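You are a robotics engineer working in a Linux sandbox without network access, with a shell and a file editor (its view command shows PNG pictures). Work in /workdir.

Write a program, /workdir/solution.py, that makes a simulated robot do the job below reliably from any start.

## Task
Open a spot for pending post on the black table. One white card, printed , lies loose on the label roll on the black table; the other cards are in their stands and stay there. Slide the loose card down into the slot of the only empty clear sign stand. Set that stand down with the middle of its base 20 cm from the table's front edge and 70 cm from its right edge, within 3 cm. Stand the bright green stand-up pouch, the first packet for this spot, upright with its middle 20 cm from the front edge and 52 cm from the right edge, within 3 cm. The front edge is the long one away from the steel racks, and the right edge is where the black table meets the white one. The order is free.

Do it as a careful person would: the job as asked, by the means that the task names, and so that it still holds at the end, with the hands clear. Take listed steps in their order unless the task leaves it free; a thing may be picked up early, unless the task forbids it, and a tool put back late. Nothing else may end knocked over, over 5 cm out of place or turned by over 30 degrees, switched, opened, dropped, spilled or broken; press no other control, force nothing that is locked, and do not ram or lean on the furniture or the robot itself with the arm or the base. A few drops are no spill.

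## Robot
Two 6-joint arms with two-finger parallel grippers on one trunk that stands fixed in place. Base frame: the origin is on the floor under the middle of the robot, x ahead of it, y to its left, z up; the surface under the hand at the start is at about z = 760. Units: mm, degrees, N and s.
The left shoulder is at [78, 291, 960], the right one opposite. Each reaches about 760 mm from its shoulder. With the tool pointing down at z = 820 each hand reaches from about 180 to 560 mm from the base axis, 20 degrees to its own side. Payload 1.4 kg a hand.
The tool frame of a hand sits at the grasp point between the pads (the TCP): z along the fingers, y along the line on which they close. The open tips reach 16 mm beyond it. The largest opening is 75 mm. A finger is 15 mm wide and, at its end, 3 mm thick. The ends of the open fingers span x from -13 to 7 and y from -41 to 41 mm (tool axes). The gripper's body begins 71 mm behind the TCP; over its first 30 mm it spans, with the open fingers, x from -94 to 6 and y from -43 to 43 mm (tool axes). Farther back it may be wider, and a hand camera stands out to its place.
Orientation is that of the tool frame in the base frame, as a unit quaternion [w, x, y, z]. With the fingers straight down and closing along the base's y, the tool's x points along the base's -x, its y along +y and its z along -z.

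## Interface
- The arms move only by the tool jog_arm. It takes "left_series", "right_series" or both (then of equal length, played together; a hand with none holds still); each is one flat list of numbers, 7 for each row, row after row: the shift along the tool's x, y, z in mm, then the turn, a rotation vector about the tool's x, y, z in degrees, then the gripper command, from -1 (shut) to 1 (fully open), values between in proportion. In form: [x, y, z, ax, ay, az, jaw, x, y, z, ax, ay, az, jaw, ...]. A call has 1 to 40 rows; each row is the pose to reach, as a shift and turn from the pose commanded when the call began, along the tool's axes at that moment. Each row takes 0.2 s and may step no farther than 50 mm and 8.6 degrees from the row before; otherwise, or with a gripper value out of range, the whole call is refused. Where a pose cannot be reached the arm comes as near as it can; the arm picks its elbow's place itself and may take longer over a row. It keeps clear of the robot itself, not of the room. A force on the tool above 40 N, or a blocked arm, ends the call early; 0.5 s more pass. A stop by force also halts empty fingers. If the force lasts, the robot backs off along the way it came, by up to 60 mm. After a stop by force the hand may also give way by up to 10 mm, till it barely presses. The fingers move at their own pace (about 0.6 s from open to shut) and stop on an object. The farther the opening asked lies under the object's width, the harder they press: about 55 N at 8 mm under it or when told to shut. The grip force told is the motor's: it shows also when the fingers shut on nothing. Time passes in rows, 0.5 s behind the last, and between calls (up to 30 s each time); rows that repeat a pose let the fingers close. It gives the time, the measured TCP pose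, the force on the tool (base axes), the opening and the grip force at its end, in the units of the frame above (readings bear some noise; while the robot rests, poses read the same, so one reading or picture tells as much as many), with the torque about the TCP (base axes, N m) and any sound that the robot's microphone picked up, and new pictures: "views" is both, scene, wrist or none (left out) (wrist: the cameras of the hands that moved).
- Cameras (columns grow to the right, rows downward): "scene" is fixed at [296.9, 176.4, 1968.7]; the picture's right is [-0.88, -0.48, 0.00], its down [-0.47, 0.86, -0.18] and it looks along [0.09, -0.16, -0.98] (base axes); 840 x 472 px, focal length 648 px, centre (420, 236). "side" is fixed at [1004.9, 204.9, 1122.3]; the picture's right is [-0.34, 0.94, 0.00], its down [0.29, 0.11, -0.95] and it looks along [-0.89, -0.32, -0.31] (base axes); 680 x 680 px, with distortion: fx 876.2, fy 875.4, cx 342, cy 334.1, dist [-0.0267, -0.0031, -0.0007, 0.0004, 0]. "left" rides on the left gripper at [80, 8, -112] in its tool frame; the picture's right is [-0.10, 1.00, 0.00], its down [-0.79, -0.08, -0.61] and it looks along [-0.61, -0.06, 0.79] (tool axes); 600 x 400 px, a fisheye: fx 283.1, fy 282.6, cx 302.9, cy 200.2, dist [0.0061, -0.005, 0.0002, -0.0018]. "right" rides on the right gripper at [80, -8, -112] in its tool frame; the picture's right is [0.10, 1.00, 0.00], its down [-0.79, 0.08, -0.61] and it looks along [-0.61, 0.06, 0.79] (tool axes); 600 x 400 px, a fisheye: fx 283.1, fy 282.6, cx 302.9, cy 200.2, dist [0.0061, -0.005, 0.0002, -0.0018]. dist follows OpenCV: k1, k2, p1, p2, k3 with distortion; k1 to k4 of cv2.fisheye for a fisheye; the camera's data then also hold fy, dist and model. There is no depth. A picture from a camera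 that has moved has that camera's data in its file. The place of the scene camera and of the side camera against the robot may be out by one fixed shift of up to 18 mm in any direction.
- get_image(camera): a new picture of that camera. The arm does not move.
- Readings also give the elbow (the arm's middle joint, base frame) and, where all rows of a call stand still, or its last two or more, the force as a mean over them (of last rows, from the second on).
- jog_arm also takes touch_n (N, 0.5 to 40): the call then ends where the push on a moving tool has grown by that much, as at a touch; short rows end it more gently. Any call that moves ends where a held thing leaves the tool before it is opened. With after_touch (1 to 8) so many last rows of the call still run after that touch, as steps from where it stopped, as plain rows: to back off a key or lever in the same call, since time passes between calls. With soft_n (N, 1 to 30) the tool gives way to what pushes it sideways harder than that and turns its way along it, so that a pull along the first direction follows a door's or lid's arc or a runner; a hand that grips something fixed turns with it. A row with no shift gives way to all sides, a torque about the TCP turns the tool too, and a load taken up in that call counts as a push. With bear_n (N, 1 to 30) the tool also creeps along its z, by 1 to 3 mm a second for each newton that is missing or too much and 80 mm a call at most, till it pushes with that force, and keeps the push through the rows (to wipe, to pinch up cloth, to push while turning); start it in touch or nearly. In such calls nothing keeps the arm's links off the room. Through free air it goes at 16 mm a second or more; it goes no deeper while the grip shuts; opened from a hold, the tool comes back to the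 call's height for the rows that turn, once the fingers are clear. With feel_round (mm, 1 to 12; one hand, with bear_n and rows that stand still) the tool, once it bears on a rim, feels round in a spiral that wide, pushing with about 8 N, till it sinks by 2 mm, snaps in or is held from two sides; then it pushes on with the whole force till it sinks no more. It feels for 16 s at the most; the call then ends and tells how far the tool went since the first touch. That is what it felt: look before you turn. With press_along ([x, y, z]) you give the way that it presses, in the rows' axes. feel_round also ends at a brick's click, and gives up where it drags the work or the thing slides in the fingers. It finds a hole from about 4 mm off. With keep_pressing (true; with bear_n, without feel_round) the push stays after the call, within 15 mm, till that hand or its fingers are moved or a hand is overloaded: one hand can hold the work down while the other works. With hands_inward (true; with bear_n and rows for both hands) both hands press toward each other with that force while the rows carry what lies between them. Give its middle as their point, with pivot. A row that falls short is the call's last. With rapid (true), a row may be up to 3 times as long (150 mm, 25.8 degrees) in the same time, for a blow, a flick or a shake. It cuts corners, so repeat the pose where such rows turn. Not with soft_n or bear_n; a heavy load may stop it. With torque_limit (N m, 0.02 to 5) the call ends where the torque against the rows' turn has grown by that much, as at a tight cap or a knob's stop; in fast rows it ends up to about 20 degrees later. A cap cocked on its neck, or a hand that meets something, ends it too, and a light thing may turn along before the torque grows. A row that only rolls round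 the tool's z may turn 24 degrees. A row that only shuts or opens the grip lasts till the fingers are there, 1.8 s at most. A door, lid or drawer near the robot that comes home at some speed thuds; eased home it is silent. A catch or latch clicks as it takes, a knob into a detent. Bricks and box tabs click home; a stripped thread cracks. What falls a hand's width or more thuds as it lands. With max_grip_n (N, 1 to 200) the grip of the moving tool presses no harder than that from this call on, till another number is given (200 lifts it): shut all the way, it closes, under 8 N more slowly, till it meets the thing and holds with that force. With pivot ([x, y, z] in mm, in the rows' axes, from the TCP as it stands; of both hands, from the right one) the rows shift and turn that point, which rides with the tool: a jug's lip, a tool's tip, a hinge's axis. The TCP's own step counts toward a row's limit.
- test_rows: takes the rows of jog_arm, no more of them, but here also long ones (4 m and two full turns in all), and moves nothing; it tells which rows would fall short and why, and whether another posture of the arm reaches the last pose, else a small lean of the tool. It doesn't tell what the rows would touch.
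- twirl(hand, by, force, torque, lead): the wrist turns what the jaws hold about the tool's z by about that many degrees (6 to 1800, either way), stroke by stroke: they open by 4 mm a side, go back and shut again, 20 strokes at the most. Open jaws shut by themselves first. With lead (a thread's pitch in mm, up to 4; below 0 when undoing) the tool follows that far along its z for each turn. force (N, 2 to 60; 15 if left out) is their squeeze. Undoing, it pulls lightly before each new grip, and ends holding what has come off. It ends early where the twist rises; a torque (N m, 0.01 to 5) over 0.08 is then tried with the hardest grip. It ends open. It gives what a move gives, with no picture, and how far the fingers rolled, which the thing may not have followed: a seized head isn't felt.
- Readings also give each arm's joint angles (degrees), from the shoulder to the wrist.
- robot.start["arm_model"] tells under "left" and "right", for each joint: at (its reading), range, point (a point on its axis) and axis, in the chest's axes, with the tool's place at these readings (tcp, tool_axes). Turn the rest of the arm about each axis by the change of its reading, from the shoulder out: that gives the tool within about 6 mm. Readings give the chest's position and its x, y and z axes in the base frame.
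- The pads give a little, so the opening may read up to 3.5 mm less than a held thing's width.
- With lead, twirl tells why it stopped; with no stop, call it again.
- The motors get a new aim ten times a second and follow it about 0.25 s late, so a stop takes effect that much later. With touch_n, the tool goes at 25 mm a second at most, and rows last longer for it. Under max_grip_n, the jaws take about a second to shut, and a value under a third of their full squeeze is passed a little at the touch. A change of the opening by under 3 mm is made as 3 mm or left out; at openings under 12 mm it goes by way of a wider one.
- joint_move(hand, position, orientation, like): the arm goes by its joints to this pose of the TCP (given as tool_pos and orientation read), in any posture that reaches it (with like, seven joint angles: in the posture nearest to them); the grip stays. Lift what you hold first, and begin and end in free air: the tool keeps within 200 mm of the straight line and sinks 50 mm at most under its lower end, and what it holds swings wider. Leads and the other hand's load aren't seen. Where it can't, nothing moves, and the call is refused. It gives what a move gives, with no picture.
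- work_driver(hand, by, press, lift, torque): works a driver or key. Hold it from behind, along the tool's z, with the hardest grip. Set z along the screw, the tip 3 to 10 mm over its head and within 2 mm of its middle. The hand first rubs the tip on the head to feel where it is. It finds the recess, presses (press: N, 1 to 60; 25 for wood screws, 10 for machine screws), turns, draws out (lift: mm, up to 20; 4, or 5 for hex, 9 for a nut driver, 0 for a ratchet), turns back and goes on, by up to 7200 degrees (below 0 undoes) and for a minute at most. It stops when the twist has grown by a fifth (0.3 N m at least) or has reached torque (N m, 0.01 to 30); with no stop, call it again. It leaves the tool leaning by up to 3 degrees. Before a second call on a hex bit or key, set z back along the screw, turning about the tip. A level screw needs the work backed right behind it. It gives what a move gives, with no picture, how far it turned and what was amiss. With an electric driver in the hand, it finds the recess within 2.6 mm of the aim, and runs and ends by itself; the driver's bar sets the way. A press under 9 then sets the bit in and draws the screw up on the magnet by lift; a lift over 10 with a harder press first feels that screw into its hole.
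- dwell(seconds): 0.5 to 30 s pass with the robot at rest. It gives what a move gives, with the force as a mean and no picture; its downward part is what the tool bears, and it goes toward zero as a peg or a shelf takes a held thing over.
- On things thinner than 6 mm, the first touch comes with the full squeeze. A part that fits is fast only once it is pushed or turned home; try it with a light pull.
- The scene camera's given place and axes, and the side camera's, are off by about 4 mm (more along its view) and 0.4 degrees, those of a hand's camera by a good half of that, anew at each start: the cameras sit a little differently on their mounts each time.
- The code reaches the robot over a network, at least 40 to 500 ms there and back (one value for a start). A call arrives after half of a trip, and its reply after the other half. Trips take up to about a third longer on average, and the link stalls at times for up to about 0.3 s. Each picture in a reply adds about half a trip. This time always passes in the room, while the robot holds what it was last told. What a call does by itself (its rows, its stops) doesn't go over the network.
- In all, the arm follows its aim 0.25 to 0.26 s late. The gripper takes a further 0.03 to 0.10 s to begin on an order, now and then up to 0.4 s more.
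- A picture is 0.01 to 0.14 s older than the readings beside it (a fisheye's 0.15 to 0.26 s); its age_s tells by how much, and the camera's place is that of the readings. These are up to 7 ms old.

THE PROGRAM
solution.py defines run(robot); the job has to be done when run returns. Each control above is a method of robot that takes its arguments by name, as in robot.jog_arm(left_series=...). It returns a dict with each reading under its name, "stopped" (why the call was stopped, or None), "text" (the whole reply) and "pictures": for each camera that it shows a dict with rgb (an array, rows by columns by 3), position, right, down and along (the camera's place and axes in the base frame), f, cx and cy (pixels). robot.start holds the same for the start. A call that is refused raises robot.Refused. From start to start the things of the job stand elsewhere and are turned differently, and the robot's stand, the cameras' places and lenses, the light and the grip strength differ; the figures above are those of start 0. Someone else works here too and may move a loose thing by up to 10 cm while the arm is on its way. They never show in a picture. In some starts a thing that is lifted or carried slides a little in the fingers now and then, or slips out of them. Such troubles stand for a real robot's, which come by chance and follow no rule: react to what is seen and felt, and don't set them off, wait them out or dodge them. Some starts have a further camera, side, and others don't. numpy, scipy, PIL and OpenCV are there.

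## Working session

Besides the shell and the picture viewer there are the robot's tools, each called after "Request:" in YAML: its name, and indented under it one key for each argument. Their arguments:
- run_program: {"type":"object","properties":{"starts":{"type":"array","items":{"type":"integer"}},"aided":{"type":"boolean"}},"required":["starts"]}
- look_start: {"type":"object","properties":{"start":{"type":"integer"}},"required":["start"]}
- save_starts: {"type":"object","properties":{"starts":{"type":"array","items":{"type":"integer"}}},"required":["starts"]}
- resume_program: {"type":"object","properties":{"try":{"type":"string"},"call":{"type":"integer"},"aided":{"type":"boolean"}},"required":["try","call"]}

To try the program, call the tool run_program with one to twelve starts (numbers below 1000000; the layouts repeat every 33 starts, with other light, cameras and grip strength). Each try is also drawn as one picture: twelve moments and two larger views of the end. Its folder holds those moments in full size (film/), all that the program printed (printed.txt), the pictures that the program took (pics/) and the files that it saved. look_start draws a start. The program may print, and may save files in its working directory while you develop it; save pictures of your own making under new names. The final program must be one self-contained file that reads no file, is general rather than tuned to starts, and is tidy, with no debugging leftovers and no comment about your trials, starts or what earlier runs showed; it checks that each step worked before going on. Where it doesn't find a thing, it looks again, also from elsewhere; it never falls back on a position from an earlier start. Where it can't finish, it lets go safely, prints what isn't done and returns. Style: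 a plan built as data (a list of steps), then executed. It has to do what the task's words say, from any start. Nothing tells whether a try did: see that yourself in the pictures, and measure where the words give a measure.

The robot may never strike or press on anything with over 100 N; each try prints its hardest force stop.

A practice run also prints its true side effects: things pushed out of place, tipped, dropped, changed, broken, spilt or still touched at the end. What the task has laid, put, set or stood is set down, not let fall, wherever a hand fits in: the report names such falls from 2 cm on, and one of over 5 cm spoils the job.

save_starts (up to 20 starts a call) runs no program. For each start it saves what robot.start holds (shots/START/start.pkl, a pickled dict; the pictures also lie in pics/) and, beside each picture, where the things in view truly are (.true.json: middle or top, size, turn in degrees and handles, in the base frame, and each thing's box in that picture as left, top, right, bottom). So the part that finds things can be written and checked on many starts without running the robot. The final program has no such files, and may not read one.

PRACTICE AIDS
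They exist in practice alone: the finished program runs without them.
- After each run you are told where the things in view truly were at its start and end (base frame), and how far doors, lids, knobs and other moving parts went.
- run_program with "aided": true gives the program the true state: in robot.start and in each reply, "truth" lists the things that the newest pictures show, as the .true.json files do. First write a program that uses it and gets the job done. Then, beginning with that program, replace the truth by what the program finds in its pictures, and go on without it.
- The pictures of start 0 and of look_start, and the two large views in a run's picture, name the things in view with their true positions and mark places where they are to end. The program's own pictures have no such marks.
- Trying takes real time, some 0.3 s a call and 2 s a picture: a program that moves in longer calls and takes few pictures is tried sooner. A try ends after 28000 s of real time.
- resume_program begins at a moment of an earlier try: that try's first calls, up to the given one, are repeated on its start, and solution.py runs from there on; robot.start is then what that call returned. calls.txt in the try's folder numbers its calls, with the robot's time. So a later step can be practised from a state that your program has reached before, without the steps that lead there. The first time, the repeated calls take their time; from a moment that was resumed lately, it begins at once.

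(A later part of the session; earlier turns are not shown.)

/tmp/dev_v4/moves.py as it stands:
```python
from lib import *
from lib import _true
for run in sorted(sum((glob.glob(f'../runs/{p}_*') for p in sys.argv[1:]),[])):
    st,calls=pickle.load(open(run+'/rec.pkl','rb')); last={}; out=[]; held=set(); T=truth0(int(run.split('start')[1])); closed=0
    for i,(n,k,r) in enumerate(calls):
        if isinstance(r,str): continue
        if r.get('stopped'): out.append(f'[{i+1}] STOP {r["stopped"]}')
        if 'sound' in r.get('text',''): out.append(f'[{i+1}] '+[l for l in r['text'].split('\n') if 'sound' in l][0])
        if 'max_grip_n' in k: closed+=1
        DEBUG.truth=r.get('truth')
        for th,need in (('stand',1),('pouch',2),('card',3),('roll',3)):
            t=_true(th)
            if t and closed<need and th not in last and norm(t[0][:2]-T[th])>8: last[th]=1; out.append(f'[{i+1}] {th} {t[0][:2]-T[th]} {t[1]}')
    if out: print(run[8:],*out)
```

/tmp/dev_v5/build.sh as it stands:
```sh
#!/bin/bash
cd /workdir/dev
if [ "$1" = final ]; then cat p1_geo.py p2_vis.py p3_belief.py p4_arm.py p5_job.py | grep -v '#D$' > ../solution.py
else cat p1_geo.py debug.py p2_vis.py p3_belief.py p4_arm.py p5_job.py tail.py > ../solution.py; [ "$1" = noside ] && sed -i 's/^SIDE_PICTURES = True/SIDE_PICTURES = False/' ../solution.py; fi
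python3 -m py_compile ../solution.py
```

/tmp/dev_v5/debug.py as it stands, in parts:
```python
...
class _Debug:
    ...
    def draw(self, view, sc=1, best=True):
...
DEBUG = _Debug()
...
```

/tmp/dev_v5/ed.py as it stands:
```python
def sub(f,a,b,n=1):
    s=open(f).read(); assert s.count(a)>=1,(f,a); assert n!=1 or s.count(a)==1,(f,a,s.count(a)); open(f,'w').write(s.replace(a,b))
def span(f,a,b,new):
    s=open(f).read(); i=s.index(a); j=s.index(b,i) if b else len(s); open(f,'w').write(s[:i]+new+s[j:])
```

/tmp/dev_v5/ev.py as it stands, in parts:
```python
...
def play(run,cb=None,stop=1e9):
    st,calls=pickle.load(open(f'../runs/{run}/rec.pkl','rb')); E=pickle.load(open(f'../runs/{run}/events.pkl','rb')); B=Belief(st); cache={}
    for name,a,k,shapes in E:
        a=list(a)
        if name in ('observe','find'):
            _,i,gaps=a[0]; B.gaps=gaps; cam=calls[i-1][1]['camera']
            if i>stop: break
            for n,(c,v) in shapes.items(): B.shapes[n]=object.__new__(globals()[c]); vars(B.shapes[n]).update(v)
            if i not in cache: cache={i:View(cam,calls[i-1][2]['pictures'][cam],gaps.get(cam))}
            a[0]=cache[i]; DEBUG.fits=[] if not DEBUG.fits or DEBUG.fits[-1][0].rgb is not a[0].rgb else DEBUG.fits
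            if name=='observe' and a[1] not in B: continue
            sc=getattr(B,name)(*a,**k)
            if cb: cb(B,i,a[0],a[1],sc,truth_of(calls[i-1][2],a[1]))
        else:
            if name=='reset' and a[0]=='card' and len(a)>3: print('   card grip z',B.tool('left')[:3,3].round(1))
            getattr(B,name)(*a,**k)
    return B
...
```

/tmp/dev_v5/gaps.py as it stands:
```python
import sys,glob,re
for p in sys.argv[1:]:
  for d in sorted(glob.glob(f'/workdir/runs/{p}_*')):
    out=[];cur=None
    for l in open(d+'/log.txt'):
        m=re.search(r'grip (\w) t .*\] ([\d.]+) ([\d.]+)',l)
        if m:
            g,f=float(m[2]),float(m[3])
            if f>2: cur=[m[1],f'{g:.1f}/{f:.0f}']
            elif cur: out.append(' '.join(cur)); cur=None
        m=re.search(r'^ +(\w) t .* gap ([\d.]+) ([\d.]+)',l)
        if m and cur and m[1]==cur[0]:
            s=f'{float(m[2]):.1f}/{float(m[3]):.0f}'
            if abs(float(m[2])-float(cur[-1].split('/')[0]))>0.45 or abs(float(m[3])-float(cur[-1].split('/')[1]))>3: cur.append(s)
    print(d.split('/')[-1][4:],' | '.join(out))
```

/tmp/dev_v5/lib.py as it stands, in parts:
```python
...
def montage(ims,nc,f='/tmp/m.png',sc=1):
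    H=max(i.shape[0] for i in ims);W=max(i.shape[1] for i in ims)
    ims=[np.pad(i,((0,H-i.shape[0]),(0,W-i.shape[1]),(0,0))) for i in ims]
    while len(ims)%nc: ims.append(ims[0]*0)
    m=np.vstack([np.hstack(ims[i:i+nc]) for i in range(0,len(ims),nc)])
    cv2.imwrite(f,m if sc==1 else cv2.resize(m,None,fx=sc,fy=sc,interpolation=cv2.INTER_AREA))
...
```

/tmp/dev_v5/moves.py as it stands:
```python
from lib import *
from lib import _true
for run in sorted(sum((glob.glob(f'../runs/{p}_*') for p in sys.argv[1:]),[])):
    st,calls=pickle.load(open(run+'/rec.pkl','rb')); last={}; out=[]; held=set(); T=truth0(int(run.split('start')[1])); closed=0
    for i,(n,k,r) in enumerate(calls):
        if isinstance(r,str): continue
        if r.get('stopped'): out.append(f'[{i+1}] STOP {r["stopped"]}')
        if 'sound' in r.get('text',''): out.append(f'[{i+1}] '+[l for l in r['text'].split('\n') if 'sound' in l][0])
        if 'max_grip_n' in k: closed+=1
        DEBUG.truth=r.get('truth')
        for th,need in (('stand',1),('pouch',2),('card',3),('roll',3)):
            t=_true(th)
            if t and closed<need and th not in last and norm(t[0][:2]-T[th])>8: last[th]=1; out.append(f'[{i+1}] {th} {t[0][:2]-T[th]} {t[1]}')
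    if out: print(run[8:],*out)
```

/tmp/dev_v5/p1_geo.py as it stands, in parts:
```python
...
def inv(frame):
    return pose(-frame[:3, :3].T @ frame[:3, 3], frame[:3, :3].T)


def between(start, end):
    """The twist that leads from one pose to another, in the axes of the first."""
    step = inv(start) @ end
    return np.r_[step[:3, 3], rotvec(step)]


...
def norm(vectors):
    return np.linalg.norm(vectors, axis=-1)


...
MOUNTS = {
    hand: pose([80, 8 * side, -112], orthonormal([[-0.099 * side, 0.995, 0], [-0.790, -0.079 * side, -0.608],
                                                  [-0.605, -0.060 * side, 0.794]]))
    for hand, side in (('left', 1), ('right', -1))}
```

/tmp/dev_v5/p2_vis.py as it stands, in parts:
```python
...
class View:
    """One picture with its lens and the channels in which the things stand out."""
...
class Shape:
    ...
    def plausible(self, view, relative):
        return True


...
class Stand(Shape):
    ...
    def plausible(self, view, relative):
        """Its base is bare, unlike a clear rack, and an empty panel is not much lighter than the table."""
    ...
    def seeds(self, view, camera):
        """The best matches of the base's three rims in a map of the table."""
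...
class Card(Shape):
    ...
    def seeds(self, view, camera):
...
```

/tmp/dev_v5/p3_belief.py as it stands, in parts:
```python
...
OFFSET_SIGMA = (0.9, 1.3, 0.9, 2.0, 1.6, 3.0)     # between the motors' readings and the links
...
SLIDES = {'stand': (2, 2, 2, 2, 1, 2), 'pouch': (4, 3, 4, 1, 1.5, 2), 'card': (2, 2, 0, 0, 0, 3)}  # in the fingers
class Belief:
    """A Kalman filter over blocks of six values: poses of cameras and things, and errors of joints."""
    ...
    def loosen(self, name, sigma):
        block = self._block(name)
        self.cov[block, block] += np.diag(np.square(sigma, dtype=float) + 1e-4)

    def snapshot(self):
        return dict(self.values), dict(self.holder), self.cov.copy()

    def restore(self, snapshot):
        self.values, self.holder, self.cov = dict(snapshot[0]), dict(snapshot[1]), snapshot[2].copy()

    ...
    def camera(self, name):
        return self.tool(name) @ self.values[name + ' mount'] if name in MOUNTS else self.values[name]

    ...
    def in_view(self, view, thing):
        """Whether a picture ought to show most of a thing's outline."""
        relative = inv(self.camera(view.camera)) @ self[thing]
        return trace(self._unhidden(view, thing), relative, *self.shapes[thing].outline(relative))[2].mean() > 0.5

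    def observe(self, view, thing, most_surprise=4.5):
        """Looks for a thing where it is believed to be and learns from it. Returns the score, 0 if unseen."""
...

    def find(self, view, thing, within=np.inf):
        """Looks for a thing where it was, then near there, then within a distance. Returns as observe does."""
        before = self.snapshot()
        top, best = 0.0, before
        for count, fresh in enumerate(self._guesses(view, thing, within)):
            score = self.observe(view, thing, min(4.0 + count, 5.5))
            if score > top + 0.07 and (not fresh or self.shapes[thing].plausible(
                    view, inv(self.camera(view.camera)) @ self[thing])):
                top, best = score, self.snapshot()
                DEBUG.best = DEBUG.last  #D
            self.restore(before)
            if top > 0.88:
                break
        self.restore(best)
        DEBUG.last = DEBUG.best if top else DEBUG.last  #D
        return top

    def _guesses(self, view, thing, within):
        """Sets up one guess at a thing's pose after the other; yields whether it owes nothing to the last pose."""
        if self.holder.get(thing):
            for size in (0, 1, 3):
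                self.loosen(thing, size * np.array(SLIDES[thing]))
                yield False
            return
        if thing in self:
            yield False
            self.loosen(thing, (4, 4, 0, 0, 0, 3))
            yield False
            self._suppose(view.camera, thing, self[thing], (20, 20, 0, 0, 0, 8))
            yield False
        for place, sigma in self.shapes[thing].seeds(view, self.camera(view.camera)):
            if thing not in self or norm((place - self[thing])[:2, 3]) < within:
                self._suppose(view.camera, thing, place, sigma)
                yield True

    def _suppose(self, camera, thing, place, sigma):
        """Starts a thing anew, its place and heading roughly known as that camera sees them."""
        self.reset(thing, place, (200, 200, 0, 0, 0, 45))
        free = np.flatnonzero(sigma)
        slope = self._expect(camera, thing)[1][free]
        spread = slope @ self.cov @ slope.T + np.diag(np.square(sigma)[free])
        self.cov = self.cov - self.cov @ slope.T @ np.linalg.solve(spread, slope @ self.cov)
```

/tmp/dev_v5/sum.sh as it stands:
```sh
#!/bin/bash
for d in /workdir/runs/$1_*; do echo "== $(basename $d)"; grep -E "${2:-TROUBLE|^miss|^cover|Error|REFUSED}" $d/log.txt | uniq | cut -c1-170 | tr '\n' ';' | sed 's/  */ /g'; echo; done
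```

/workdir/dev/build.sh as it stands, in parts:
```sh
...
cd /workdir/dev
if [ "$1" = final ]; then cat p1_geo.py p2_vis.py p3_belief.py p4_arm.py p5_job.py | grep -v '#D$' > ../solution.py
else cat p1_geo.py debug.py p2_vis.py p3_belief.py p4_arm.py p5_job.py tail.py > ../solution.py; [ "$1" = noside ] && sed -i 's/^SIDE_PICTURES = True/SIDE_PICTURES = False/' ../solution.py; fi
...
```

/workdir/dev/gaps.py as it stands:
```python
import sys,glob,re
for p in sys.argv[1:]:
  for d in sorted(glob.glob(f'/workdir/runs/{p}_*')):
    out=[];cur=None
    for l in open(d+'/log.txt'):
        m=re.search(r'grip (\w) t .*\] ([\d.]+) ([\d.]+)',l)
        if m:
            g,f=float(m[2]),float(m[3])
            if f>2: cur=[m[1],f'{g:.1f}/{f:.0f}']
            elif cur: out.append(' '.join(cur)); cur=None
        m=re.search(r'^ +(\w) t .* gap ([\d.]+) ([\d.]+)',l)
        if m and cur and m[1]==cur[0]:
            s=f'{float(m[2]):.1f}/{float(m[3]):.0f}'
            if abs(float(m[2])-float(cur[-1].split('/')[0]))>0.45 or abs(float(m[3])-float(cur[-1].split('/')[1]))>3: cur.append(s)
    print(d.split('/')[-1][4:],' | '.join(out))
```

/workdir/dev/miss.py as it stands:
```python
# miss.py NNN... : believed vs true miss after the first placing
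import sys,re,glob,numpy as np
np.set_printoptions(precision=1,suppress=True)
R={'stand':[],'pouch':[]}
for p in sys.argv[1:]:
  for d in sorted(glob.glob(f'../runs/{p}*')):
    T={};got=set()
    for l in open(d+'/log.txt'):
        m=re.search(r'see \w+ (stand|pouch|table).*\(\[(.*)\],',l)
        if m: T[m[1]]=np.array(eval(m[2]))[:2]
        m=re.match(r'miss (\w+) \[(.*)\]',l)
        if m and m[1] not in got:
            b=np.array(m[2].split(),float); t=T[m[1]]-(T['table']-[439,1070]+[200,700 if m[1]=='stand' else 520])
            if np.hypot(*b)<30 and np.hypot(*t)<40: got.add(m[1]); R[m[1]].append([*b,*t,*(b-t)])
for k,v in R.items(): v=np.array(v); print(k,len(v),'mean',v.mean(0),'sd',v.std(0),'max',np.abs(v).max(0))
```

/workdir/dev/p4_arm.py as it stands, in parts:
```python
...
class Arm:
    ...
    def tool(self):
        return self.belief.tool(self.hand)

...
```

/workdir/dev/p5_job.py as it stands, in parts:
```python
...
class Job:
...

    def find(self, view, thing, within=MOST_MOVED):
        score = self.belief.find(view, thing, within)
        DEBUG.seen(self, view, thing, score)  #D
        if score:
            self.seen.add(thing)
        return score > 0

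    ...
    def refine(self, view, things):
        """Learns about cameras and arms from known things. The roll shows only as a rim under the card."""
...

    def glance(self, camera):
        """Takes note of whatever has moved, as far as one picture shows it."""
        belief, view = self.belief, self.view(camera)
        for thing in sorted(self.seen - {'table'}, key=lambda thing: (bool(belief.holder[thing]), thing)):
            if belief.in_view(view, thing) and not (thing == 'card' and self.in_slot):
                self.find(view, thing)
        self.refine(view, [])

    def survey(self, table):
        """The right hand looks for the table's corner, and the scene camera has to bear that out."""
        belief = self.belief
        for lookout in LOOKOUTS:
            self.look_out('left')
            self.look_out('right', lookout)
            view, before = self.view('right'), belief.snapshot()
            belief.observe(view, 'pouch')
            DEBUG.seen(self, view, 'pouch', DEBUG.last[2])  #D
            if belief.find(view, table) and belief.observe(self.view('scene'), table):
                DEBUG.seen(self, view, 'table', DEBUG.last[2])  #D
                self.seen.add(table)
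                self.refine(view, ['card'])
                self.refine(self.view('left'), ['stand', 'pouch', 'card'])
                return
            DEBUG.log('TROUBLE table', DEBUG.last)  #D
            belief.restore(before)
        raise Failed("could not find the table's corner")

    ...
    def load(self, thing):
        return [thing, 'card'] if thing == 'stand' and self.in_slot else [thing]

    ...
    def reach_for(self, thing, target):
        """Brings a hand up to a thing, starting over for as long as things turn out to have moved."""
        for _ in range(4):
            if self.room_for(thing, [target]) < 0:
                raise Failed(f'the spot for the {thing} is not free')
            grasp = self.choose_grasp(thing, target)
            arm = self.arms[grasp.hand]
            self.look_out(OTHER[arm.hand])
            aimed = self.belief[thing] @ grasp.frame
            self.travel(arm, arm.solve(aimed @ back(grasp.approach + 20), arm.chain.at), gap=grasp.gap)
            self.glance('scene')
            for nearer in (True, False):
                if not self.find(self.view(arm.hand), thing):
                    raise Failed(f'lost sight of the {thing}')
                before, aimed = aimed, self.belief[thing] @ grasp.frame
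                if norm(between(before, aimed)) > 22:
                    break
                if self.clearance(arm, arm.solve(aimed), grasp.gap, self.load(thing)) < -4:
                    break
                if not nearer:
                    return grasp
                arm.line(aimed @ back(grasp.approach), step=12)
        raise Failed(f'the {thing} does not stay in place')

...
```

```bash
cd /workdir/dev; python3 - <<'EOF'
from ed import *
f='p3_belief.py'
span(f,"    def find(self, view, thing, within","    def _suppose",'''    def find(self, view, thing, within=np.inf):
        """Looks for a thing where it was, then near there, then within a distance. Returns as observe does."""
        before = self.snapshot()
        top, best = 0.0, before
        for count, (least, fresh) in enumerate(self._guesses(view, thing, within)):
            score = self.observe(view, thing, min(4.0 + count, 5.5))
            if score > max(least, top + 0.07) and (not fresh or self.shapes[thing].plausible(
                    view, inv(self.camera(view.camera)) @ self[thing])):
                top, best = score, self.snapshot()
                DEBUG.best = (*DEBUG.last[:3], f'{DEBUG.last[3]}' + (f'g{count}' if count else ''))  #D
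            self.restore(before)
            if top > 0.88:
                break
        self.restore(best)
        DEBUG.last = DEBUG.best if top else DEBUG.last  #D
        return top

    def _guesses(self, view, thing, within):
        """Sets up one guess after the other; yields the score it needs, and whether it is a fresh start."""
        convincing = self.shapes[thing].enough + 0.22 if thing in self else 0.0
        if self.holder.get(thing):
            for size in (0, 1, 3):
                self.loosen(thing, size * np.array(SLIDES[thing]))
                yield 0.0, False
        elif thing in self:
            yield 0.0, False
            self.loosen(thing, (4, 4, 0, 0, 0, 3))
            yield 0.0, False
            self._suppose(view.camera, thing, self[thing], (20, 20, 0, 0, 0, 8))
            yield convincing, False
        if thing in self and view.camera in MOUNTS:
            self.loosen((self.holder[thing] or view.camera) + ' offset', OFFSET_SIGMA)
            yield convincing + 0.1, False
        if not self.holder.get(thing):
            for place, sigma in self.shapes[thing].seeds(view, self.camera(view.camera)):
                if thing not in self or norm((place - self[thing])[:2, 3]) < within:
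                    self._suppose(view.camera, thing, place, sigma)
                    yield convincing, True

''')
f='p5_job.py'
span(f,"    def glance(self, camera):","    def survey",'''    def glance(self, camera):
        """Takes note of whatever has moved, as far as one picture shows it. Returns what it shows in place."""
        belief, view, in_place = self.belief, self.view(camera), set()
        for thing in sorted(self.seen - {'table'}, key=lambda thing: (bool(belief.holder[thing]), thing)):
            if belief.in_view(view, thing) and not (thing == 'card' and self.in_slot):
                before = belief[thing]
                if self.find(view, thing) and norm(between(before, belief[thing])) < 6:
                    in_place.add(thing)
        self.refine(view, [])
        return in_place

''')
sub(f,"""            self.glance('scene')
            for nearer in (True, False):
                if not self.find(self.view(arm.hand), thing):
""","""            for nearer in (True, False):
                view = self.view(arm.hand)
                if nearer and thing not in self.glance('scene'):
                    self.belief.loosen(thing, (15, 15, 0, 0, 0, 4))
                if not self.find(view, thing):
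""")
EOF
for r in 017_start1020 016_start1007; do python3 ev.py $r | sed 's/  */ /g' | cut -d']' -f1 | grep -v "roll\|table" | awk '{printf "%s; ", $0} END {print ""}' | cut -c1-2600; done
```

```text
5 scene card 0.83 n1.4 [-4.1 -8.5 -0.5; 5 scene stand 0.97 n1.2 [ 0.5 -6.5 0. ; 5 scene pouch 0.93 n3.3 [-1.9 -8.6 -1. ; 6 right pouch 0.87 n2.3 [ 3.4 -6.1 -1. ; 6 right card 0.72 n0.4 [ 3.5 -4.4 -0.5; 8 left stand 1.00 n2.7 [ 2.9 -2.5 -0. ; 8 left pouch 0.99 n1.4 [ 1.1 -4.4 -1. ; 8 left card 0.00 n1.4 [ 0.4 -4.7 -0.5; 10 scene card 1.00 n0.4 [ 1. -4.6 -0.5; 10 scene pouch 0.95 n1.2 [ 1.6 -4.7 -1. ; 10 scene stand 0.94 n3.6 [-11.8 -21.5 -0. ; 11 left stand 0.89 n3.0 [-14.5 -25.6 -0. ; 13 scene card 1.00 n0.2 [ 1.8 -4.3 -0.5; 13 scene pouch 0.94 n1.3 [ 2.2 -5. -1. ; 14 left stand 0.95 n3.7 [-12.2 -23.4 -0. ; 16 left stand 0.91 n1.3 [-11.7 -22.7 -0. ; 21 left stand 1.00 n1.6 [-12.7 -22. 0.3; 22 scene card 1.00 n0.2 [ 1.6 -2.4 -0.5; 22 scene pouch 0.94 n1.2 [ 1.6 -3. -1. ; 25 left stand 1.00 n0.3 [ -9.2 -22.5 -1.6; 26 right pouch 0.89 n1.6 [ 1.9 -2.7 -1. ; 26 right stand 1.00 n2.8 [ -5.7 -21.4 3.1; 30 left stand 1.00 n1.5 [ -9.4 -21.5 0. ; 32 scene stand 1.00 n1.3 [ 3.3 -1.5 -0. ; 32 scene pouch 0.94 n1.2 [ 1.8 -3.2 -1. ; 32 scene card 1.00 n0.2 [ 1.8 -2.3 -0.5; 34 scene card 1.00 n0.2 [ 1.8 -2.3 -0.5; 34 scene pouch 0.94 n1.2 [ 1.9 -3.2 -1. ; 35 left stand 1.00 n4.3 [ -4.6 -12.2 0. ; 37 left stand 1.00 n1.7 [ -5.4 -12.3 0. ; 42 left stand 1.00 n1.0 [ -6.8 -12.8 -0.1; 43 scene card 1.00 n0.2 [ 1.9 -2.5 -0.5; 43 scene pouch 0.94 n1.2 [ 1.9 -3.4 -1. ; 45 left stand 1.00 n0.2 [ -6.3 -13.1 -0.7; 46 right pouch 0.89 n1.4 [ 2. -3.3 -1. ; 46 right stand 1.00 n2.3 [ -3.7 -11.6 0.4; 50 left stand 1.00 n1.2 [ -4.8 -10. 0. ; 52 scene stand 1.00 n3.0 [ 4.2 -0.5 0. ; 52 scene pouch 0.94 n1.2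 [ 2.3 -3.1 -1. ; 52 scene card 1.00 n0.3 [ 2.3 -2. -0.5; 54 scene card 1.00 n0.3 [ 2.3 -2. -0.5; 54 scene pouch 0.83 n0.4 [ 2.3 -3.1 -1. ; 54 scene stand 1.00 n0.4 [ 4.2 -0.5 0. ; 55 right pouch 0.96 n1.2 [ 3.4 -2.3 -1. ; 57 right pouch 0.90 n0.7 [ 3.6 -2.1 -1. ; 62 right pouch 0.94 n0.9 [ 2.3 -0.2 3.6; 63 scene card 1.00 n0.2 [ 3.2 -1. -0.5; 63 scene stand 1.00 n0.3 [4.9 0.5 0. ; 72 right pouch 0.95 n0.5 [ 4.7 -1.2 9.5; 73 left stand 1.00 n2.5 [3.2 0.7 0. ; 73 left pouch 0.92 n2.0 [1. 0.1 3. ; 77 right pouch 1.00 n0.8 [6.7 0.9 1. ; 79 scene stand 1.00 n0.3 [3.6 1. 0. ; 79 scene pouch 0.93 n2.1 [ 3.9 -0.2 1. ; 79 scene card 1.00 n0.2 [ 2.6 -0.3 -0.5; 80 scene card 1.00 n0.2 [ 2.6 -0.3 -0.5; 80 scene pouch 0.93 n1.9 [ 3.3 -0.4 1. ; 82 left card 0.00 n2.8 [ 2.7 -0.2 -0.5; 84 left card 0.88 n2.6 [ 2.5 0.1 -0.5;  card grip z [467. -87. 830.2; 91 left stand 1.00 n3.8 [3.6 2.1 0. ; 93 left stand 1.00 n0.6 [4. 2.3 0. ; 94 right stand 0.93 n1.1 [4. 2.2 0. ; 94 right card 1.00 n3.0 [-1.1 2. 
5 scene card 0.83 n2.4 [-9.9 6.2 -0.5; 5 scene stand 1.00 n1.1 [-8. 8.5 0. ; 5 scene pouch 0.99 n3.5 [-9.2 5.8 -1. ; 6 right pouch 0.90 n2.5 [-2.6 8.1 -1. ; 6 right card 0.00 n0.7 [-3.5 9. -0.5; 8 left stand 1.00 n3.8 [ 6.4 -4.7 -0. ; 8 left pouch 0.99 n1.3 [ 5.6 -6.8 -1. ; 8 left card 0.82 n0.5 [ 5.2 -5.3 -0.5; 10 scene card 1.00 n0.6 [ 5. -5.3 -0.5; 10 scene pouch 1.00 n0.8 [ 5. -5.8 -1. ; 11 left stand 0.00 n0.6 [-89.2 -28.1 -0. ; 13 scene card 1.00 n0.6 [ 5. -5.4 -0.5; 13 scene pouch 1.00 n1.1 [ 4.6 -5.9 -1. ; 14 left stand 0.82 n0.4 [15.1 -4.1 0. ; 16 scene card 1.00 n0.6 [ 8.5 -4.7 -0.5; 16 scene pouch 1.00 n0.6 [ 7.8 -4.9 -1. ; 16 scene stand 1.00 n1.6 [12.2 -6.4 0. ; 17 left stand 1.00 n1.0 [11.9 -6.3 0. ; 19 left stand 1.00 n0.6 [11.8 -6.4 0. ; 24 left stand 0.97 n0.5 [11.9 -6.7 0.3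; 25 scene card 1.00 n0.6 [10.6 -6.7 -0.5; 25 scene pouch 1.00 n0.5 [ 9.8 -6.8 -1. ; 25 scene stand 1.00 n0.6 [11.5 -6.4 -0.2; 30 left stand 0.97 n0.2 [12.6 -6.6 -1.4; 31 right pouch 0.89 n1.8 [10.6 -6. -1. ; 31 right stand 0.98 n2.1 [11.8 -4.5 -2.4; 35 left stand 1.00 n1.1 [12.8 -3.9 -0. ; 37 scene stand 1.00 n0.6 [12.5 -3.2 -0. ; 37 scene pouch 1.00 n0.6 [11.3 -4.3 -1. ; 37 scene card 1.00 n0.6 [11.4 -4.6 -0.5; 39 scene card 1.00 n0.6 [11.4 -4.6 -0.5; 39 scene pouch 0.98 n0.8 [10.9 -4.5 -1. ; 39 scene stand 1.00 n0.3 [12.4 -3.4 -0. ; 40 right pouch 0.95 n2.7 [11.2 -3.7 -1. ; 42 right pouch 0.92 n1.8 [11.7 -3.2 -1. ; 47 right pouch 0.97 n0.8 [10.6 -3.4 3.2; 48 scene card 1.00 n0.5 [11.7 -3.5 -0.5; 48 scene stand 1.00 n0.2 [12.8 -2.3 -0. ; 57 right pouch 0.95 n0.6 [15.9 -3.1 6.5; 58 left stand 1.00 n2.0 [13.2 -2.6 -0. ; 58 left pouch 1.00 n1.7 [15.1 -4.3 0.4; 62 right pouch 0.96 n1.5 [17.2 -4.3 1. ; 64 scene stand 1.00 n0.2 [13.5 -2.1 -0. ; 64 scene pouch 0.97 n1.5 [14.9 -3.8 1. ; 64 scene card 1.00 n0.6 [12.6 -3.2 -0.5; 65 scene card 1.00 n0.6 [12.5 -3.2 -0.5; 65 scene pouch 0.98 n1.4 [14.5 -3.8 1. ; 67 left card 1.00 n2.4 [12.3 -3.3 -0.5;  card grip z [533.8 -29.7 827.9; 73 left stand 0.97 n1.1 [13.3 -2. -0. ; 75 left stand 1.00 n1.8 [15.5 -2.3 -0. ; 76 right stand 0.99 n2.8 [15.2 -2.9 0. ; 76 right card 1.00 n1.7 [14.4 -3.2 0.6; 78 left stand 1.00 n0.8 [15. -3.1 -0. ; 79 right stand 1.00 n0.5 [14.9 -2.8 -0. ; 79 right card 1.00 n0.6 [14.3 -3.7 0. ; 81 left stand 1.00 n0.6 [14.4 -3. -0. ; 82 right stand 1.00 n0.4 [14.6 -2.8 -0. ; 82 right card 0.99 n0.4 [14.3 -4.1 0.7; 84 left stand 1.00 n0.4 [15.2 -3.6 -0. ; 85 right stand 1.00 n0.3 [15.4 -3.4 -0. ; 85 right card 1.00 n0.3 [15. -3.7 0.6; 87 left stand 1.00 n1.1 [15.1 -4.5 -0. ; 88 right stand 1.00 n1.5 [15.2 -3.7 0
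```

```bash
cd /workdir/dev; cat > t20.py <<'EOF'
from ev import *
run='017_start1020'; st,calls=pickle.load(open(f'../runs/{run}/rec.pkl','rb')); S=pickle.load(open(f'../runs/{run}/snaps.pkl','rb')); B=Belief(st); DEBUG.keep=True; ims=[]
for i in (82,84):
  for k in (0.3,0.5,1,1.5):
    B.restore(S[82][0]); B.angles,B.gaps=S[i][1:]; v=View('left',calls[i-1][2]['pictures']['left'],B.gaps['left']); T0=B.tool('left'); DEBUG.fits=[]
    B.loosen('left offset',k*np.array(OFFSET_SIGMA)); s=B.observe(v,'card',6); a=DEBUG.last
    if k==1: ims.append(DEBUG.draw(v))
    B.loosen('left offset',0.3*np.array(OFFSET_SIGMA)); s2=B.observe(v,'card',6)
    print(i,k,a,DEBUG.last[2:],(B.tool('left')-T0)[:3,3],between(T0,B.tool('left'))[3:])
montage(ims,2)
EOF
rm -f /tmp/m.png; python3 t20.py
```

```text
82 0.3 ('card', 'left', np.float64(0.79), np.float64(4.3)) (np.float64(1.0), np.float64(1.4)) [12.92  8.67  1.51] [-0.02  0.55  2.79]
82 0.5 ('card', 'left', np.float64(0.88), np.float64(3.5)) (np.float64(1.0), np.float64(1.2)) [13.45  8.26  1.22] [-0.2   0.44  2.72]
82 1 ('card', 'left', np.float64(0.86), np.float64(2.5)) (np.float64(1.0), np.float64(0.6)) [14.61  7.85  0.41] [-0.44  0.21  2.53]
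82 1.5 ('card', 'left', np.float64(0.86), np.float64(1.8)) (np.float64(1.0), np.float64(0.4)) [15.05  7.7   0.13] [-0.51  0.12  2.48]
84 0.3 ('card', 'left', np.float64(0.72), np.float64(4.3)) (np.float64(0.77), np.float64(4.0)) [11.72  7.26  2.64] [0.19 0.55 3.88]
84 0.5 ('card', 'left', np.float64(0.77), np.float64(3.6)) (np.float64(1.0), np.float64(1.8)) [15.22  8.26  1.02] [-0.12  0.31  3.01]
84 1 ('card', 'left', np.float64(0.88), np.float64(2.7)) (np.float64(1.0), np.float64(0.8)) [17.13  8.   -0.25] [-0.46  0.08  2.67]
84 1.5 ('card', 'left', np.float64(0.24), np.float64(3.3)) (np.float64(0.21), np.float64(3.3)) [0. 0. 0.] [0. 0. 0.]
```

View /tmp/m.png

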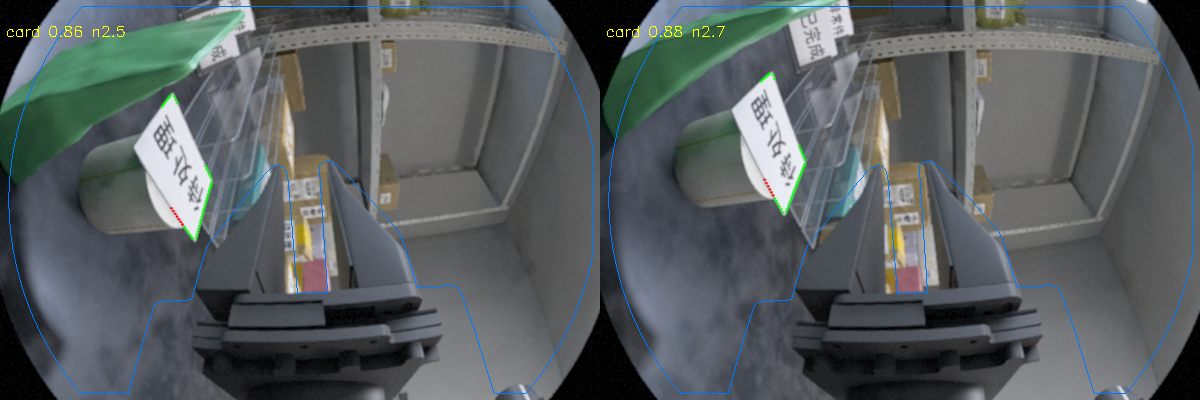

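```bash
cd /workdir/dev; python3 - <<'EOF'
from ed import *
f='p3_belief.py'
sub(f,"""+ ' offset', OFFSET_SIGMA)
            yield convincing + 0.1, False""","""+ ' offset', 0.8 * np.array(OFFSET_SIGMA))
            yield convincing, False""")
EOF
./build.sh noside; python3 ksim.py 0 1; cat > cmp.py <<'EOF'
# cmp.py RUN... : replays finds with the current code, prints failed finds and those won by a later guess
from ev import *
for p in sys.argv[1:]:
  for d in sorted(glob.glob(f'../runs/{p}*')):
    out=[]; f0=Belief.find
    def find(B,v,th,*a):
        s=f0(B,v,th,*a)
        if v.index_>8 and (s<0.75 or 'g' in str(DEBUG.last[3])): out.append(f'{v.index_}{v.camera[0]}/{th[:2]} {s:.2f} {DEBUG.last[3]}')
        return s
    Belief.find=find; play(d[8:]); Belief.find=f0; print(d[8:],'; '.join(out),flush=True)
EOF
sed -i 's/a\[0\]=cache\[i\];/a[0]=cache[i]; a[0].index_=i;/' ev.py; (python3 cmp.py 016 > /tmp/k1 2>&1 & python3 cmp.py 017 > /tmp/k2 2>&1; wait); cat /tmp/k1 /tmp/k2 | grep -v "card grip"
```

```text
016_start1001 
016_start1002 77r/st 0.57 0.5; 86r/st 0.00 0.1; 89r/st 0.68 0.6; 93r/st 0.72 0.1
016_start1003 10s/st 0.94 3.5g2; 43r/po 0.98 1.1g2
016_start1004 35r/po 0.95 2.9g1
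016_start1005 24l/st 1.00 2.6g1; 41r/po 0.95 0.9g2
016_start1006 11l/st 0.00 0.4; 14l/st 0.00 1.7; 17l/st 1.00 1.2g4; 55r/po 0.95 1.6g2; 91l/st 0.97 1.9g1; 123l/st 0.89 1.6g3
016_start1007 11l/st 0.00 0.6; 14l/st 0.82 2.4g4; 98s/st 1.00 0.6g1
016_start1008 
016_start1009 
016_start1010 
016_start1011 10s/st 0.98 1.8g2; 11l/st 1.00 2.1g2; 36r/po 1.00 1.1g2; 76r/st 0.95 0.6g1
016_start1012 
017_start1013 41s/po 0.90 1.3g2; 51l/po 1.00 1.3g2
017_start1014 
017_start1015 11l/st 0.95 1.2g4
017_start1016 11l/st 0.97 2.9g2; 65s/ca 0.79 0.2g1
017_start1017 50r/po 0.91 1.1g2; 91s/st 1.00 0.8g1
017_start1018 41s/po 0.68 1.1
017_start1019 10s/st 0.69 0.4; 11l/st 1.00 3.2g1; 41s/po 0.92 4.0g2; 50r/po 0.91 1.2g2
017_start1020 10s/st 0.94 3.6g2; 14l/st 0.95 3.7g1; 26r/st 1.00 2.8g1; 32s/st 1.00 1.3g2; 35l/st 1.00 4.3g1; 52s/st 1.00 3.0g1; 82l/ca 0.86 2.8g3; 91l/st 1.00 1.6g1; 97r/st 0.97 0.8g1
017_start1021 
017_start1022 34r/po 0.95 1.4g2; 42s/po 0.00 1.6
017_start1023 41r/po 1.00 1.7g2
017_start1024 
```

Request:
run_program:
  starts: [1025,1026,1027,1028,1029,1030,1031,1032,1033,1006,1007,1020]
  aided: true

```text
start 1025: the program ran to its end; ended at 130 s after 92 calls; force stops 0; side effects: none; picture: runs/018_start1025/film.png
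truly, at the start (base frame, mm): status card middle [560.0, -120.0, 828.0], turned 90.0 degrees; pending sign stand slot top [551.0, 59.0, 767.0], turned 90.0 degrees; pending sign stand middle [469.0, 59.0, 786.0], turned 90.0 degrees; black table middle [779.0, 530.0, 380.0], turned -90.0 degrees; green stand-up pouch middle [425.0, -124.0, 830.0], turned -90.0 degrees; label roll middle [550.0, -120.0, 793.0], turned -90.0 degrees; small kraft pending parcel middle [655.0, -440.0, 795.0], turned -88.0 degrees
truly, at the end (base frame, mm): status card middle [601.0, 159.0, 793.0], turned 89.0 degrees; pending sign stand slot top [622.0, 159.0, 767.0], turned 89.0 degrees; pending sign stand middle [540.0, 160.0, 786.0], turned 89.0 degrees; black table middle [779.0, 530.0, 380.0], turned -90.0 degrees; green stand-up pouch middle [542.0, -33.0, 828.0]
Done.

start 1026: the program ran to its end; ended at 121 s after 91 calls; force stops 0; side effects: none; picture: runs/018_start1026/film.png
truly, at the start (base frame, mm): status card middle [460.0, -120.0, 828.0], turned 90.0 degrees; pending sign stand slot top [471.0, 33.0, 767.0], turned 90.0 degrees; pending sign stand middle [389.0, 33.0, 786.0], turned 90.0 degrees; black table middle [679.0, 530.0, 380.0], turned -90.0 degrees; green stand-up pouch middle [328.0, -105.0, 830.0], turned -90.0 degrees; small kraft pending parcel middle [555.0, -440.0, 795.0], turned -88.0 degrees; label roll middle [450.0, -120.0, 793.0], turned -90.0 degrees; dented exception parcel middle [592.0, -615.0, 791.0], turned -95.0 degrees
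truly, at the end (base frame, mm): status card middle [509.0, 159.0, 793.0], turned 90.0 degrees; pending sign stand slot top [531.0, 158.0, 767.0], turned 90.0 degrees; pending sign stand middle [448.0, 158.0, 786.0], turned 90.0 degrees; black table middle [679.0, 530.0, 380.0], turned -90.0 degrees; green stand-up pouch middle [432.0, -18.0, 828.0]; small kraft pending parcel middle [555.0, -440.0, 795.0], turned -88.0 degrees
Done.

start 1027: the program ran to its end; ended at 142 s after 90 calls; force stops 0; side effects: none; picture: runs/018_start1027/film.png
truly, at the start (base frame, mm): status card middle [560.0, -70.0, 828.0], turned 90.0 degrees; pending sign stand slot top [571.0, 75.0, 767.0], turned 90.0 degrees; pending sign stand middle [489.0, 75.0, 786.0], turned 90.0 degrees; black table middle [779.0, 580.0, 380.0], turned -90.0 degrees; green stand-up pouch middle [441.0, -77.0, 830.0], turned -90.0 degrees; label roll middle [550.0, -70.0, 793.0], turned -90.0 degrees
truly, at the end (base frame, mm): status card middle [609.0, 213.0, 793.0], turned 90.0 degrees; pending sign stand slot top [631.0, 212.0, 767.0], turned 90.0 degrees; pending sign stand middle [548.0, 212.0, 786.0], turned 90.0 degrees; black table middle [779.0, 580.0, 380.0], turned -90.0 degrees; green stand-up pouch middle [538.0, 33.0, 828.0]
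Done.

start 1028: the program ran to its end; ended at 136 s after 91 calls; force stops 0; side effects: none; picture: runs/018_start1028/film.png
truly, at the start (base frame, mm): status card middle [510.0, -170.0, 828.0], turned 90.0 degrees; pending sign stand slot top [459.0, -10.0, 767.0], turned 90.0 degrees; pending sign stand middle [377.0, -10.0, 786.0], turned 90.0 degrees; black table middle [729.0, 480.0, 380.0], turned -90.0 degrees; green stand-up pouch middle [379.0, -188.0, 830.0], turned -90.0 degrees; label roll middle [500.0, -170.0, 793.0], turned -90.0 degrees; small kraft pending parcel middle [605.0, -490.0, 795.0], turned -88.0 degrees
truly, at the end (base frame, mm): status card middle [556.0, 102.0, 793.0], turned 89.0 degrees; pending sign stand slot top [577.0, 101.0, 767.0], turned 89.0 degrees; pending sign stand middle [495.0, 102.0, 786.0], turned 89.0 degrees; black table middle [729.0, 480.0, 380.0], turned -90.0 degrees; green stand-up pouch middle [487.0, -77.0, 828.0]; label roll middle [500.0, -170.0, 793.0], turned -90.0 degrees; small kraft pending parcel middle [605.0, -490.0, 795.0], turned -88.0 degrees
Done.

start 1029: the program ran to its end; ended at 168 s after 107 calls; force stops 0; side effects: none; picture: runs/018_start1029/film.png
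truly, at the start (base frame, mm): status card middle [510.0, -120.0, 828.0], turned 90.0 degrees; pending sign stand slot top [476.0, 41.0, 767.0], turned 90.0 degrees; pending sign stand middle [394.0, 41.0, 786.0], turned 90.0 degrees; black table middle [729.0, 530.0, 380.0], turned -90.0 degrees; green stand-up pouch middle [396.0, -154.0, 830.0], turned -90.0 degrees; small kraft pending parcel middle [605.0, -440.0, 795.0], turned -88.0 degrees; label roll middle [500.0, -120.0, 793.0], turned -90.0 degrees; dented exception parcel middle [642.0, -615.0, 791.0], turned -95.0 degrees
truly, at the end (base frame, mm): status card middle [550.0, 152.0, 793.0], turned 90.0 degrees; pending sign stand slot top [572.0, 152.0, 767.0], turned 90.0 degrees; pending sign stand middle [489.0, 152.0, 786.0], turned 90.0 degrees; black table middle [729.0, 530.0, 380.0], turned -90.0 degrees; green stand-up pouch middle [483.0, -26.0, 828.0]; small kraft pending parcel middle [605.0, -440.0, 795.0], turned -88.0 degrees
Trouble: the pouch slid in the fingers
Done.

start 1030: the program ran to its end; ended at 152 s after 91 calls; force stops 0; side effects: none; picture: runs/018_start1030/film.png
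truly, at the start (base frame, mm): status card middle [510.0, -120.0, 828.0], turned 90.0 degrees; pending sign stand slot top [522.0, 27.0, 767.0], turned 90.0 degrees; pending sign stand middle [440.0, 27.0, 786.0], turned 90.0 degrees; black table middle [729.0, 530.0, 380.0], turned -90.0 degrees; green stand-up pouch middle [390.0, -193.0, 830.0], turned -90.0 degrees; small kraft pending parcel middle [605.0, -440.0, 795.0], turned -88.0 degrees; label roll middle [500.0, -120.0, 793.0], turned -90.0 degrees; dented exception parcel middle [642.0, -615.0, 791.0], turned -95.0 degrees
truly, at the end (base frame, mm): status card middle [554.0, 156.0, 793.0], turned 90.0 degrees; pending sign stand slot top [575.0, 157.0, 767.0], turned 90.0 degrees; pending sign stand middle [493.0, 157.0, 786.0], turned 90.0 degrees; black table middle [729.0, 530.0, 380.0], turned -90.0 degrees; green stand-up pouch middle [488.0, -25.0, 828.0]; small kraft pending parcel middle [605.0, -440.0, 795.0], turned -88.0 degrees
Done.

start 1031: the program ran to its end; ended at 153 s after 92 calls; force stops 0; side effects: none; picture: runs/018_start1031/film.png
truly, at the start (base frame, mm): status card middle [560.0, -120.0, 828.0], turned 90.0 degrees; pending sign stand slot top [573.0, 26.0, 767.0], turned 90.0 degrees; pending sign stand middle [491.0, 26.0, 786.0], turned 90.0 degrees; black table middle [779.0, 530.0, 380.0], turned -90.0 degrees; green stand-up pouch middle [429.0, -155.0, 830.0], turned -90.0 degrees; label roll middle [550.0, -120.0, 793.0], turned -90.0 degrees
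truly, at the end (base frame, mm): status card middle [605.0, 161.0, 793.0], turned 90.0 degrees; pending sign stand slot top [626.0, 160.0, 767.0], turned 90.0 degrees; pending sign stand middle [544.0, 160.0, 786.0], turned 90.0 degrees; black table middle [779.0, 530.0, 380.0], turned -90.0 degrees; green stand-up pouch middle [523.0, -16.0, 828.0]
Done.

start 1032: the program ran to its end; ended at 146 s after 92 calls; force stops 0; side effects: none; picture: runs/018_start1032/film.png
truly, at the start (base frame, mm): status card middle [560.0, -120.0, 828.0], turned 90.0 degrees; pending sign stand slot top [503.0, 24.0, 767.0], turned 90.0 degrees; pending sign stand middle [421.0, 24.0, 786.0], turned 90.0 degrees; black table middle [779.0, 530.0, 380.0], turned -90.0 degrees; green stand-up pouch middle [386.0, -119.0, 830.0], turned -90.0 degrees; label roll middle [550.0, -120.0, 793.0], turned -90.0 degrees
truly, at the end (base frame, mm): status card middle [597.0, 160.0, 793.0], turned 90.0 degrees; pending sign stand slot top [618.0, 160.0, 767.0], turned 90.0 degrees; pending sign stand middle [536.0, 159.0, 786.0], turned 90.0 degrees; black table middle [779.0, 530.0, 380.0], turned -90.0 degrees; green stand-up pouch middle [531.0, -22.0, 828.0]
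Done.

start 1033: the program ran to its end; ended at 150 s after 90 calls; force stops 0; side effects: none; picture: runs/018_start1033/film.png
truly, at the start (base frame, mm): status card middle [560.0, -120.0, 828.0], turned 90.0 degrees; pending sign stand slot top [560.0, 27.0, 767.0], turned 90.0 degrees; pending sign stand middle [478.0, 27.0, 786.0], turned 90.0 degrees; black table middle [779.0, 530.0, 380.0], turned -90.0 degrees; green stand-up pouch middle [416.0, -115.0, 830.0], turned -90.0 degrees; label roll middle [550.0, -120.0, 793.0], turned -90.0 degrees; small kraft pending parcel middle [655.0, -440.0, 795.0], turned -88.0 degrees
truly, at the end (base frame, mm): status card middle [602.0, 151.0, 793.0], turned 89.0 degrees; pending sign stand slot top [623.0, 153.0, 767.0], turned 89.0 degrees; pending sign stand middle [541.0, 154.0, 786.0], turned 89.0 degrees; black table middle [779.0, 530.0, 380.0], turned -90.0 degrees; green stand-up pouch middle [533.0, -26.0, 828.0]
Done.

start 1006: the program ran to its end; ended at 190 s after 106 calls; force stops 0; side effects: none; picture: runs/018_start1006/film.png
truly, at the start (base frame, mm): status card middle [510.0, -170.0, 828.0], turned 90.0 degrees; pending sign stand slot top [475.0, -4.0, 767.0], turned 90.0 degrees; pending sign stand middle [393.0, -4.0, 786.0], turned 90.0 degrees; black table middle [729.0, 480.0, 380.0], turned -90.0 degrees; green stand-up pouch middle [368.0, -236.0, 830.0], turned -90.0 degrees; label roll middle [500.0, -170.0, 793.0], turned -90.0 degrees; small kraft pending parcel middle [605.0, -490.0, 795.0], turned -88.0 degrees
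truly, at the end (base frame, mm): status card middle [546.0, 113.0, 793.0], turned 90.0 degrees; pending sign stand slot top [568.0, 114.0, 767.0], turned 90.0 degrees; pending sign stand middle [485.0, 113.0, 786.0], turned 90.0 degrees; black table middle [729.0, 480.0, 380.0], turned -90.0 degrees; green stand-up pouch middle [484.0, -73.0, 828.0]; label roll middle [500.0, -170.0, 793.0], turned -90.0 degrees
Trouble: lost sight of the stand
Done.

start 1007: the program ran to its end; ended at 158 s after 110 calls; force stops 0; side effects: none; picture: runs/018_start1007/film.png
truly, at the start (base frame, mm): status card middle [560.0, -70.0, 828.0], turned 90.0 degrees; pending sign stand slot top [607.0, 90.0, 767.0], turned 90.0 degrees; pending sign stand middle [525.0, 90.0, 786.0], turned 90.0 degrees; black table middle [779.0, 580.0, 380.0], turned -90.0 degrees; green stand-up pouch middle [449.0, -127.0, 830.0], turned -90.0 degrees; label roll middle [550.0, -70.0, 793.0], turned -90.0 degrees; small kraft pending parcel middle [655.0, -390.0, 795.0], turned -88.0 degrees
truly, at the end (base frame, mm): status card middle [606.0, 208.0, 793.0], turned 88.0 degrees; pending sign stand slot top [627.0, 207.0, 767.0], turned 88.0 degrees; pending sign stand middle [545.0, 209.0, 786.0], turned 88.0 degrees; black table middle [779.0, 580.0, 380.0], turned -90.0 degrees; green stand-up pouch middle [533.0, 33.0, 828.0]
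Trouble: the pouch slid in the fingers
Done.

start 1020: the program ran to its end; ended at 141 s after 92 calls; force stops 0; side effects: none; picture: runs/018_start1020/film.png
truly, at the start (base frame, mm): status card middle [510.0, -120.0, 828.0], turned 90.0 degrees; pending sign stand slot top [497.0, 54.0, 767.0], turned 90.0 degrees; pending sign stand middle [415.0, 54.0, 786.0], turned 90.0 degrees; black table middle [729.0, 530.0, 380.0], turned -90.0 degrees; green stand-up pouch middle [397.0, -217.0, 830.0], turned -90.0 degrees; label roll middle [500.0, -120.0, 793.0], turned -90.0 degrees
truly, at the end (base frame, mm): status card middle [553.0, 157.0, 793.0], turned 90.0 degrees; pending sign stand slot top [574.0, 157.0, 767.0], turned 90.0 degrees; pending sign stand middle [492.0, 157.0, 786.0], turned 90.0 degrees; black table middle [729.0, 530.0, 380.0], turned -90.0 degrees; green stand-up pouch middle [486.0, -24.0, 828.0]; small kraft pending parcel middle [605.0, -440.0, 795.0], turned -88.0 degrees
Done.
```

```bash
cd /workdir/dev; ./sum.sh 018 "TROUBLE|Error|REFUSED" | grep -B1 "TROUBLE\|REF"; python3 gaps.py 018; python3 miss.py 018; python3 moves.py 018
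```

```text
== 018_start1006
TROUBLE lost sight of the stand @ place reach_for;
== 018_start1007
TROUBLE the pouch slid in the fingers @ place carry;
--
== 018_start1029
TROUBLE the pouch slid in the fingers @ place carry;
start1006 l 2.4/59 | r 12.4/7 10.7/10 | l 0.1/55
start1007 l 2.3/51 | r 9.8/8 2.0/22 | l 12.1/8 | l 0.4/51
start1020 l 2.5/53 | r 12.3/9 | l 0.3/50
start1025 l 2.5/60 | r 7.8/12 | l 0.0/56
start1026 l 2.4/57 | r 10.5/10 | l 0.3/53
start1027 l 2.4/55 | l 10.8/8 | l 0.2/51
start1028 l 2.4/56 | r 13.8/9 | l 0.2/53
start1029 l 2.5/59 | r 10.8/10 9.4/8 5.8/17 | r 11.9/8 | l 0.4/56
start1030 l 2.3/55 | r 12.0/8 | l 0.2/52
start1031 l 2.5/53 | r 9.3/9 | l 0.3/50
start1032 l 2.2/50 | r 11.8/7 10.4/10 | l 0.4/47
start1033 l 2.4/56 | r 10.3/8 | l 0.0/52
stand 12 mean [ 0.5 -1.4  1.7 -4.4 -1.2  3. ] sd [2.8 1.8 3.6 3.3 1.1 2.3] max [ 5.8  5.4  8.  11.   2.8  6.2]
pouch 12 mean [-4.8 -0.4 -5.8 -2.8  1.1  2.5] sd [3.2 2.8 4.5 4.9 1.9 3.5] max [11.3  5.5 17.  13.   5.7  8.9]
018_start1006 [9] stand [ 91. -16.] 90.0
```

```bash
cd /workdir/dev; cp -r /workdir/dev /tmp/dev_v6; (timeout 560 python3 ksim.py 100 180 stand > /tmp/k1 2>&1 & (timeout 280 python3 ksim.py 200 232 pouch > /tmp/k2 2>&1;  timeout 280 python3 ksim.py 300 332 roll > /tmp/k3 2>&1); wait); for k in 1 2 3; do echo == $k; sed 's/Trouble: //g' /tmp/k$k | cut -c1-230; done
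```

```text
== 1
150 [ 240. -490.] ['moved stand [85. 49.] 13'] {} ['the left arm cannot reach that far', 'the card is not in the slot', 'Not done: bring the card to the stand; slide the card into the slot; get the card all the way down']  13s
== 2
208 [ 340. -540.] ['moved pouch [11. 44.] 4'] {('place', 'l', 'pouch'): -17} ['Done.']  5s
== 3
300 [ 240. -540.] ['moved roll [65.  2.] 9'] {} ['no clear way for the left arm', 'the card is not in the slot', 'Not done: bring the card to the stand; slide the card into the slot; get the card all the way down; get the hands cl
309 [ 240. -540.] ['moved roll [57. 42.] 2'] {} ['the spot for the pouch is not free', 'Not done: stand the pouch on its spot']  5s
310 [ 240. -490.] ['moved roll [57. 30.] -14'] {} ['no clear way to pinch the card', 'the card is not in the slot', 'Not done: bring the card to the stand; slide the card into the slot; get the card all the way down']  9s
311 [ 290. -590.] ['moved roll [89. 32.] 4'] {} ['no clear way to pinch the card', 'the card is not in the slot', 'Not done: bring the card to the stand; slide the card into the slot; get the card all the way down']  9s
313 [ 290. -590.] ['moved roll [ 75. -35.] -6'] {} ['no clear way to pinch the card', 'the card is not in the slot', 'Not done: bring the card to the stand; slide the card into the slot; get the card all the way down']  10s
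316 [ 290. -590.] ['moved roll [54. 40.] -2'] {} ['the spot for the pouch is not free', 'Not done: stand the pouch on its spot']  6s
319 [ 340. -590.] ['moved roll [76. 18.] -10'] {} ['no clear way to pinch the card', 'the card is not in the slot', 'Not done: bring the card to the stand; slide the card into the slot; get the card all the way down']  10s
321 [ 290. -540.] ['moved roll [ 73. -59.] -10'] {} ['no clear way to pinch the card', 'the card is not in the slot', 'Not done: bring the card to the stand; slide the card into the slot; get the card all the way down']  8s
322 [ 340. -590.] ['moved roll [-10.  39.] -15'] {} ['the spot for the pouch is not free', 'Not done: stand the pouch on its spot']  5s
323 [ 240. -540.] ['moved roll [85. 45.] -0'] {} ['no clear way to pinch the card', 'the card is not in the slot', 'Not done: bring the card to the stand; slide the card into the slot; get the card all the way down']  8s
326 [ 290. -540.] ['moved roll [-31.  56.] 9'] {} ['the spot for the pouch is not free', 'Not done: stand the pouch on its spot']  5s
329 [ 340. -490.] ['moved roll [-19.  39.] -3'] {} ['the spot for the pouch is not free', 'Not done: stand the pouch on its spot']  6s
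331 [ 240. -540.] ['moved roll [24. 34.] 2'] {} ['no clear way to pinch the card', 'the card is not in the slot', 'Not done: bring the card to the stand; slide the card into the slot; get the card all the way down']  7s
```

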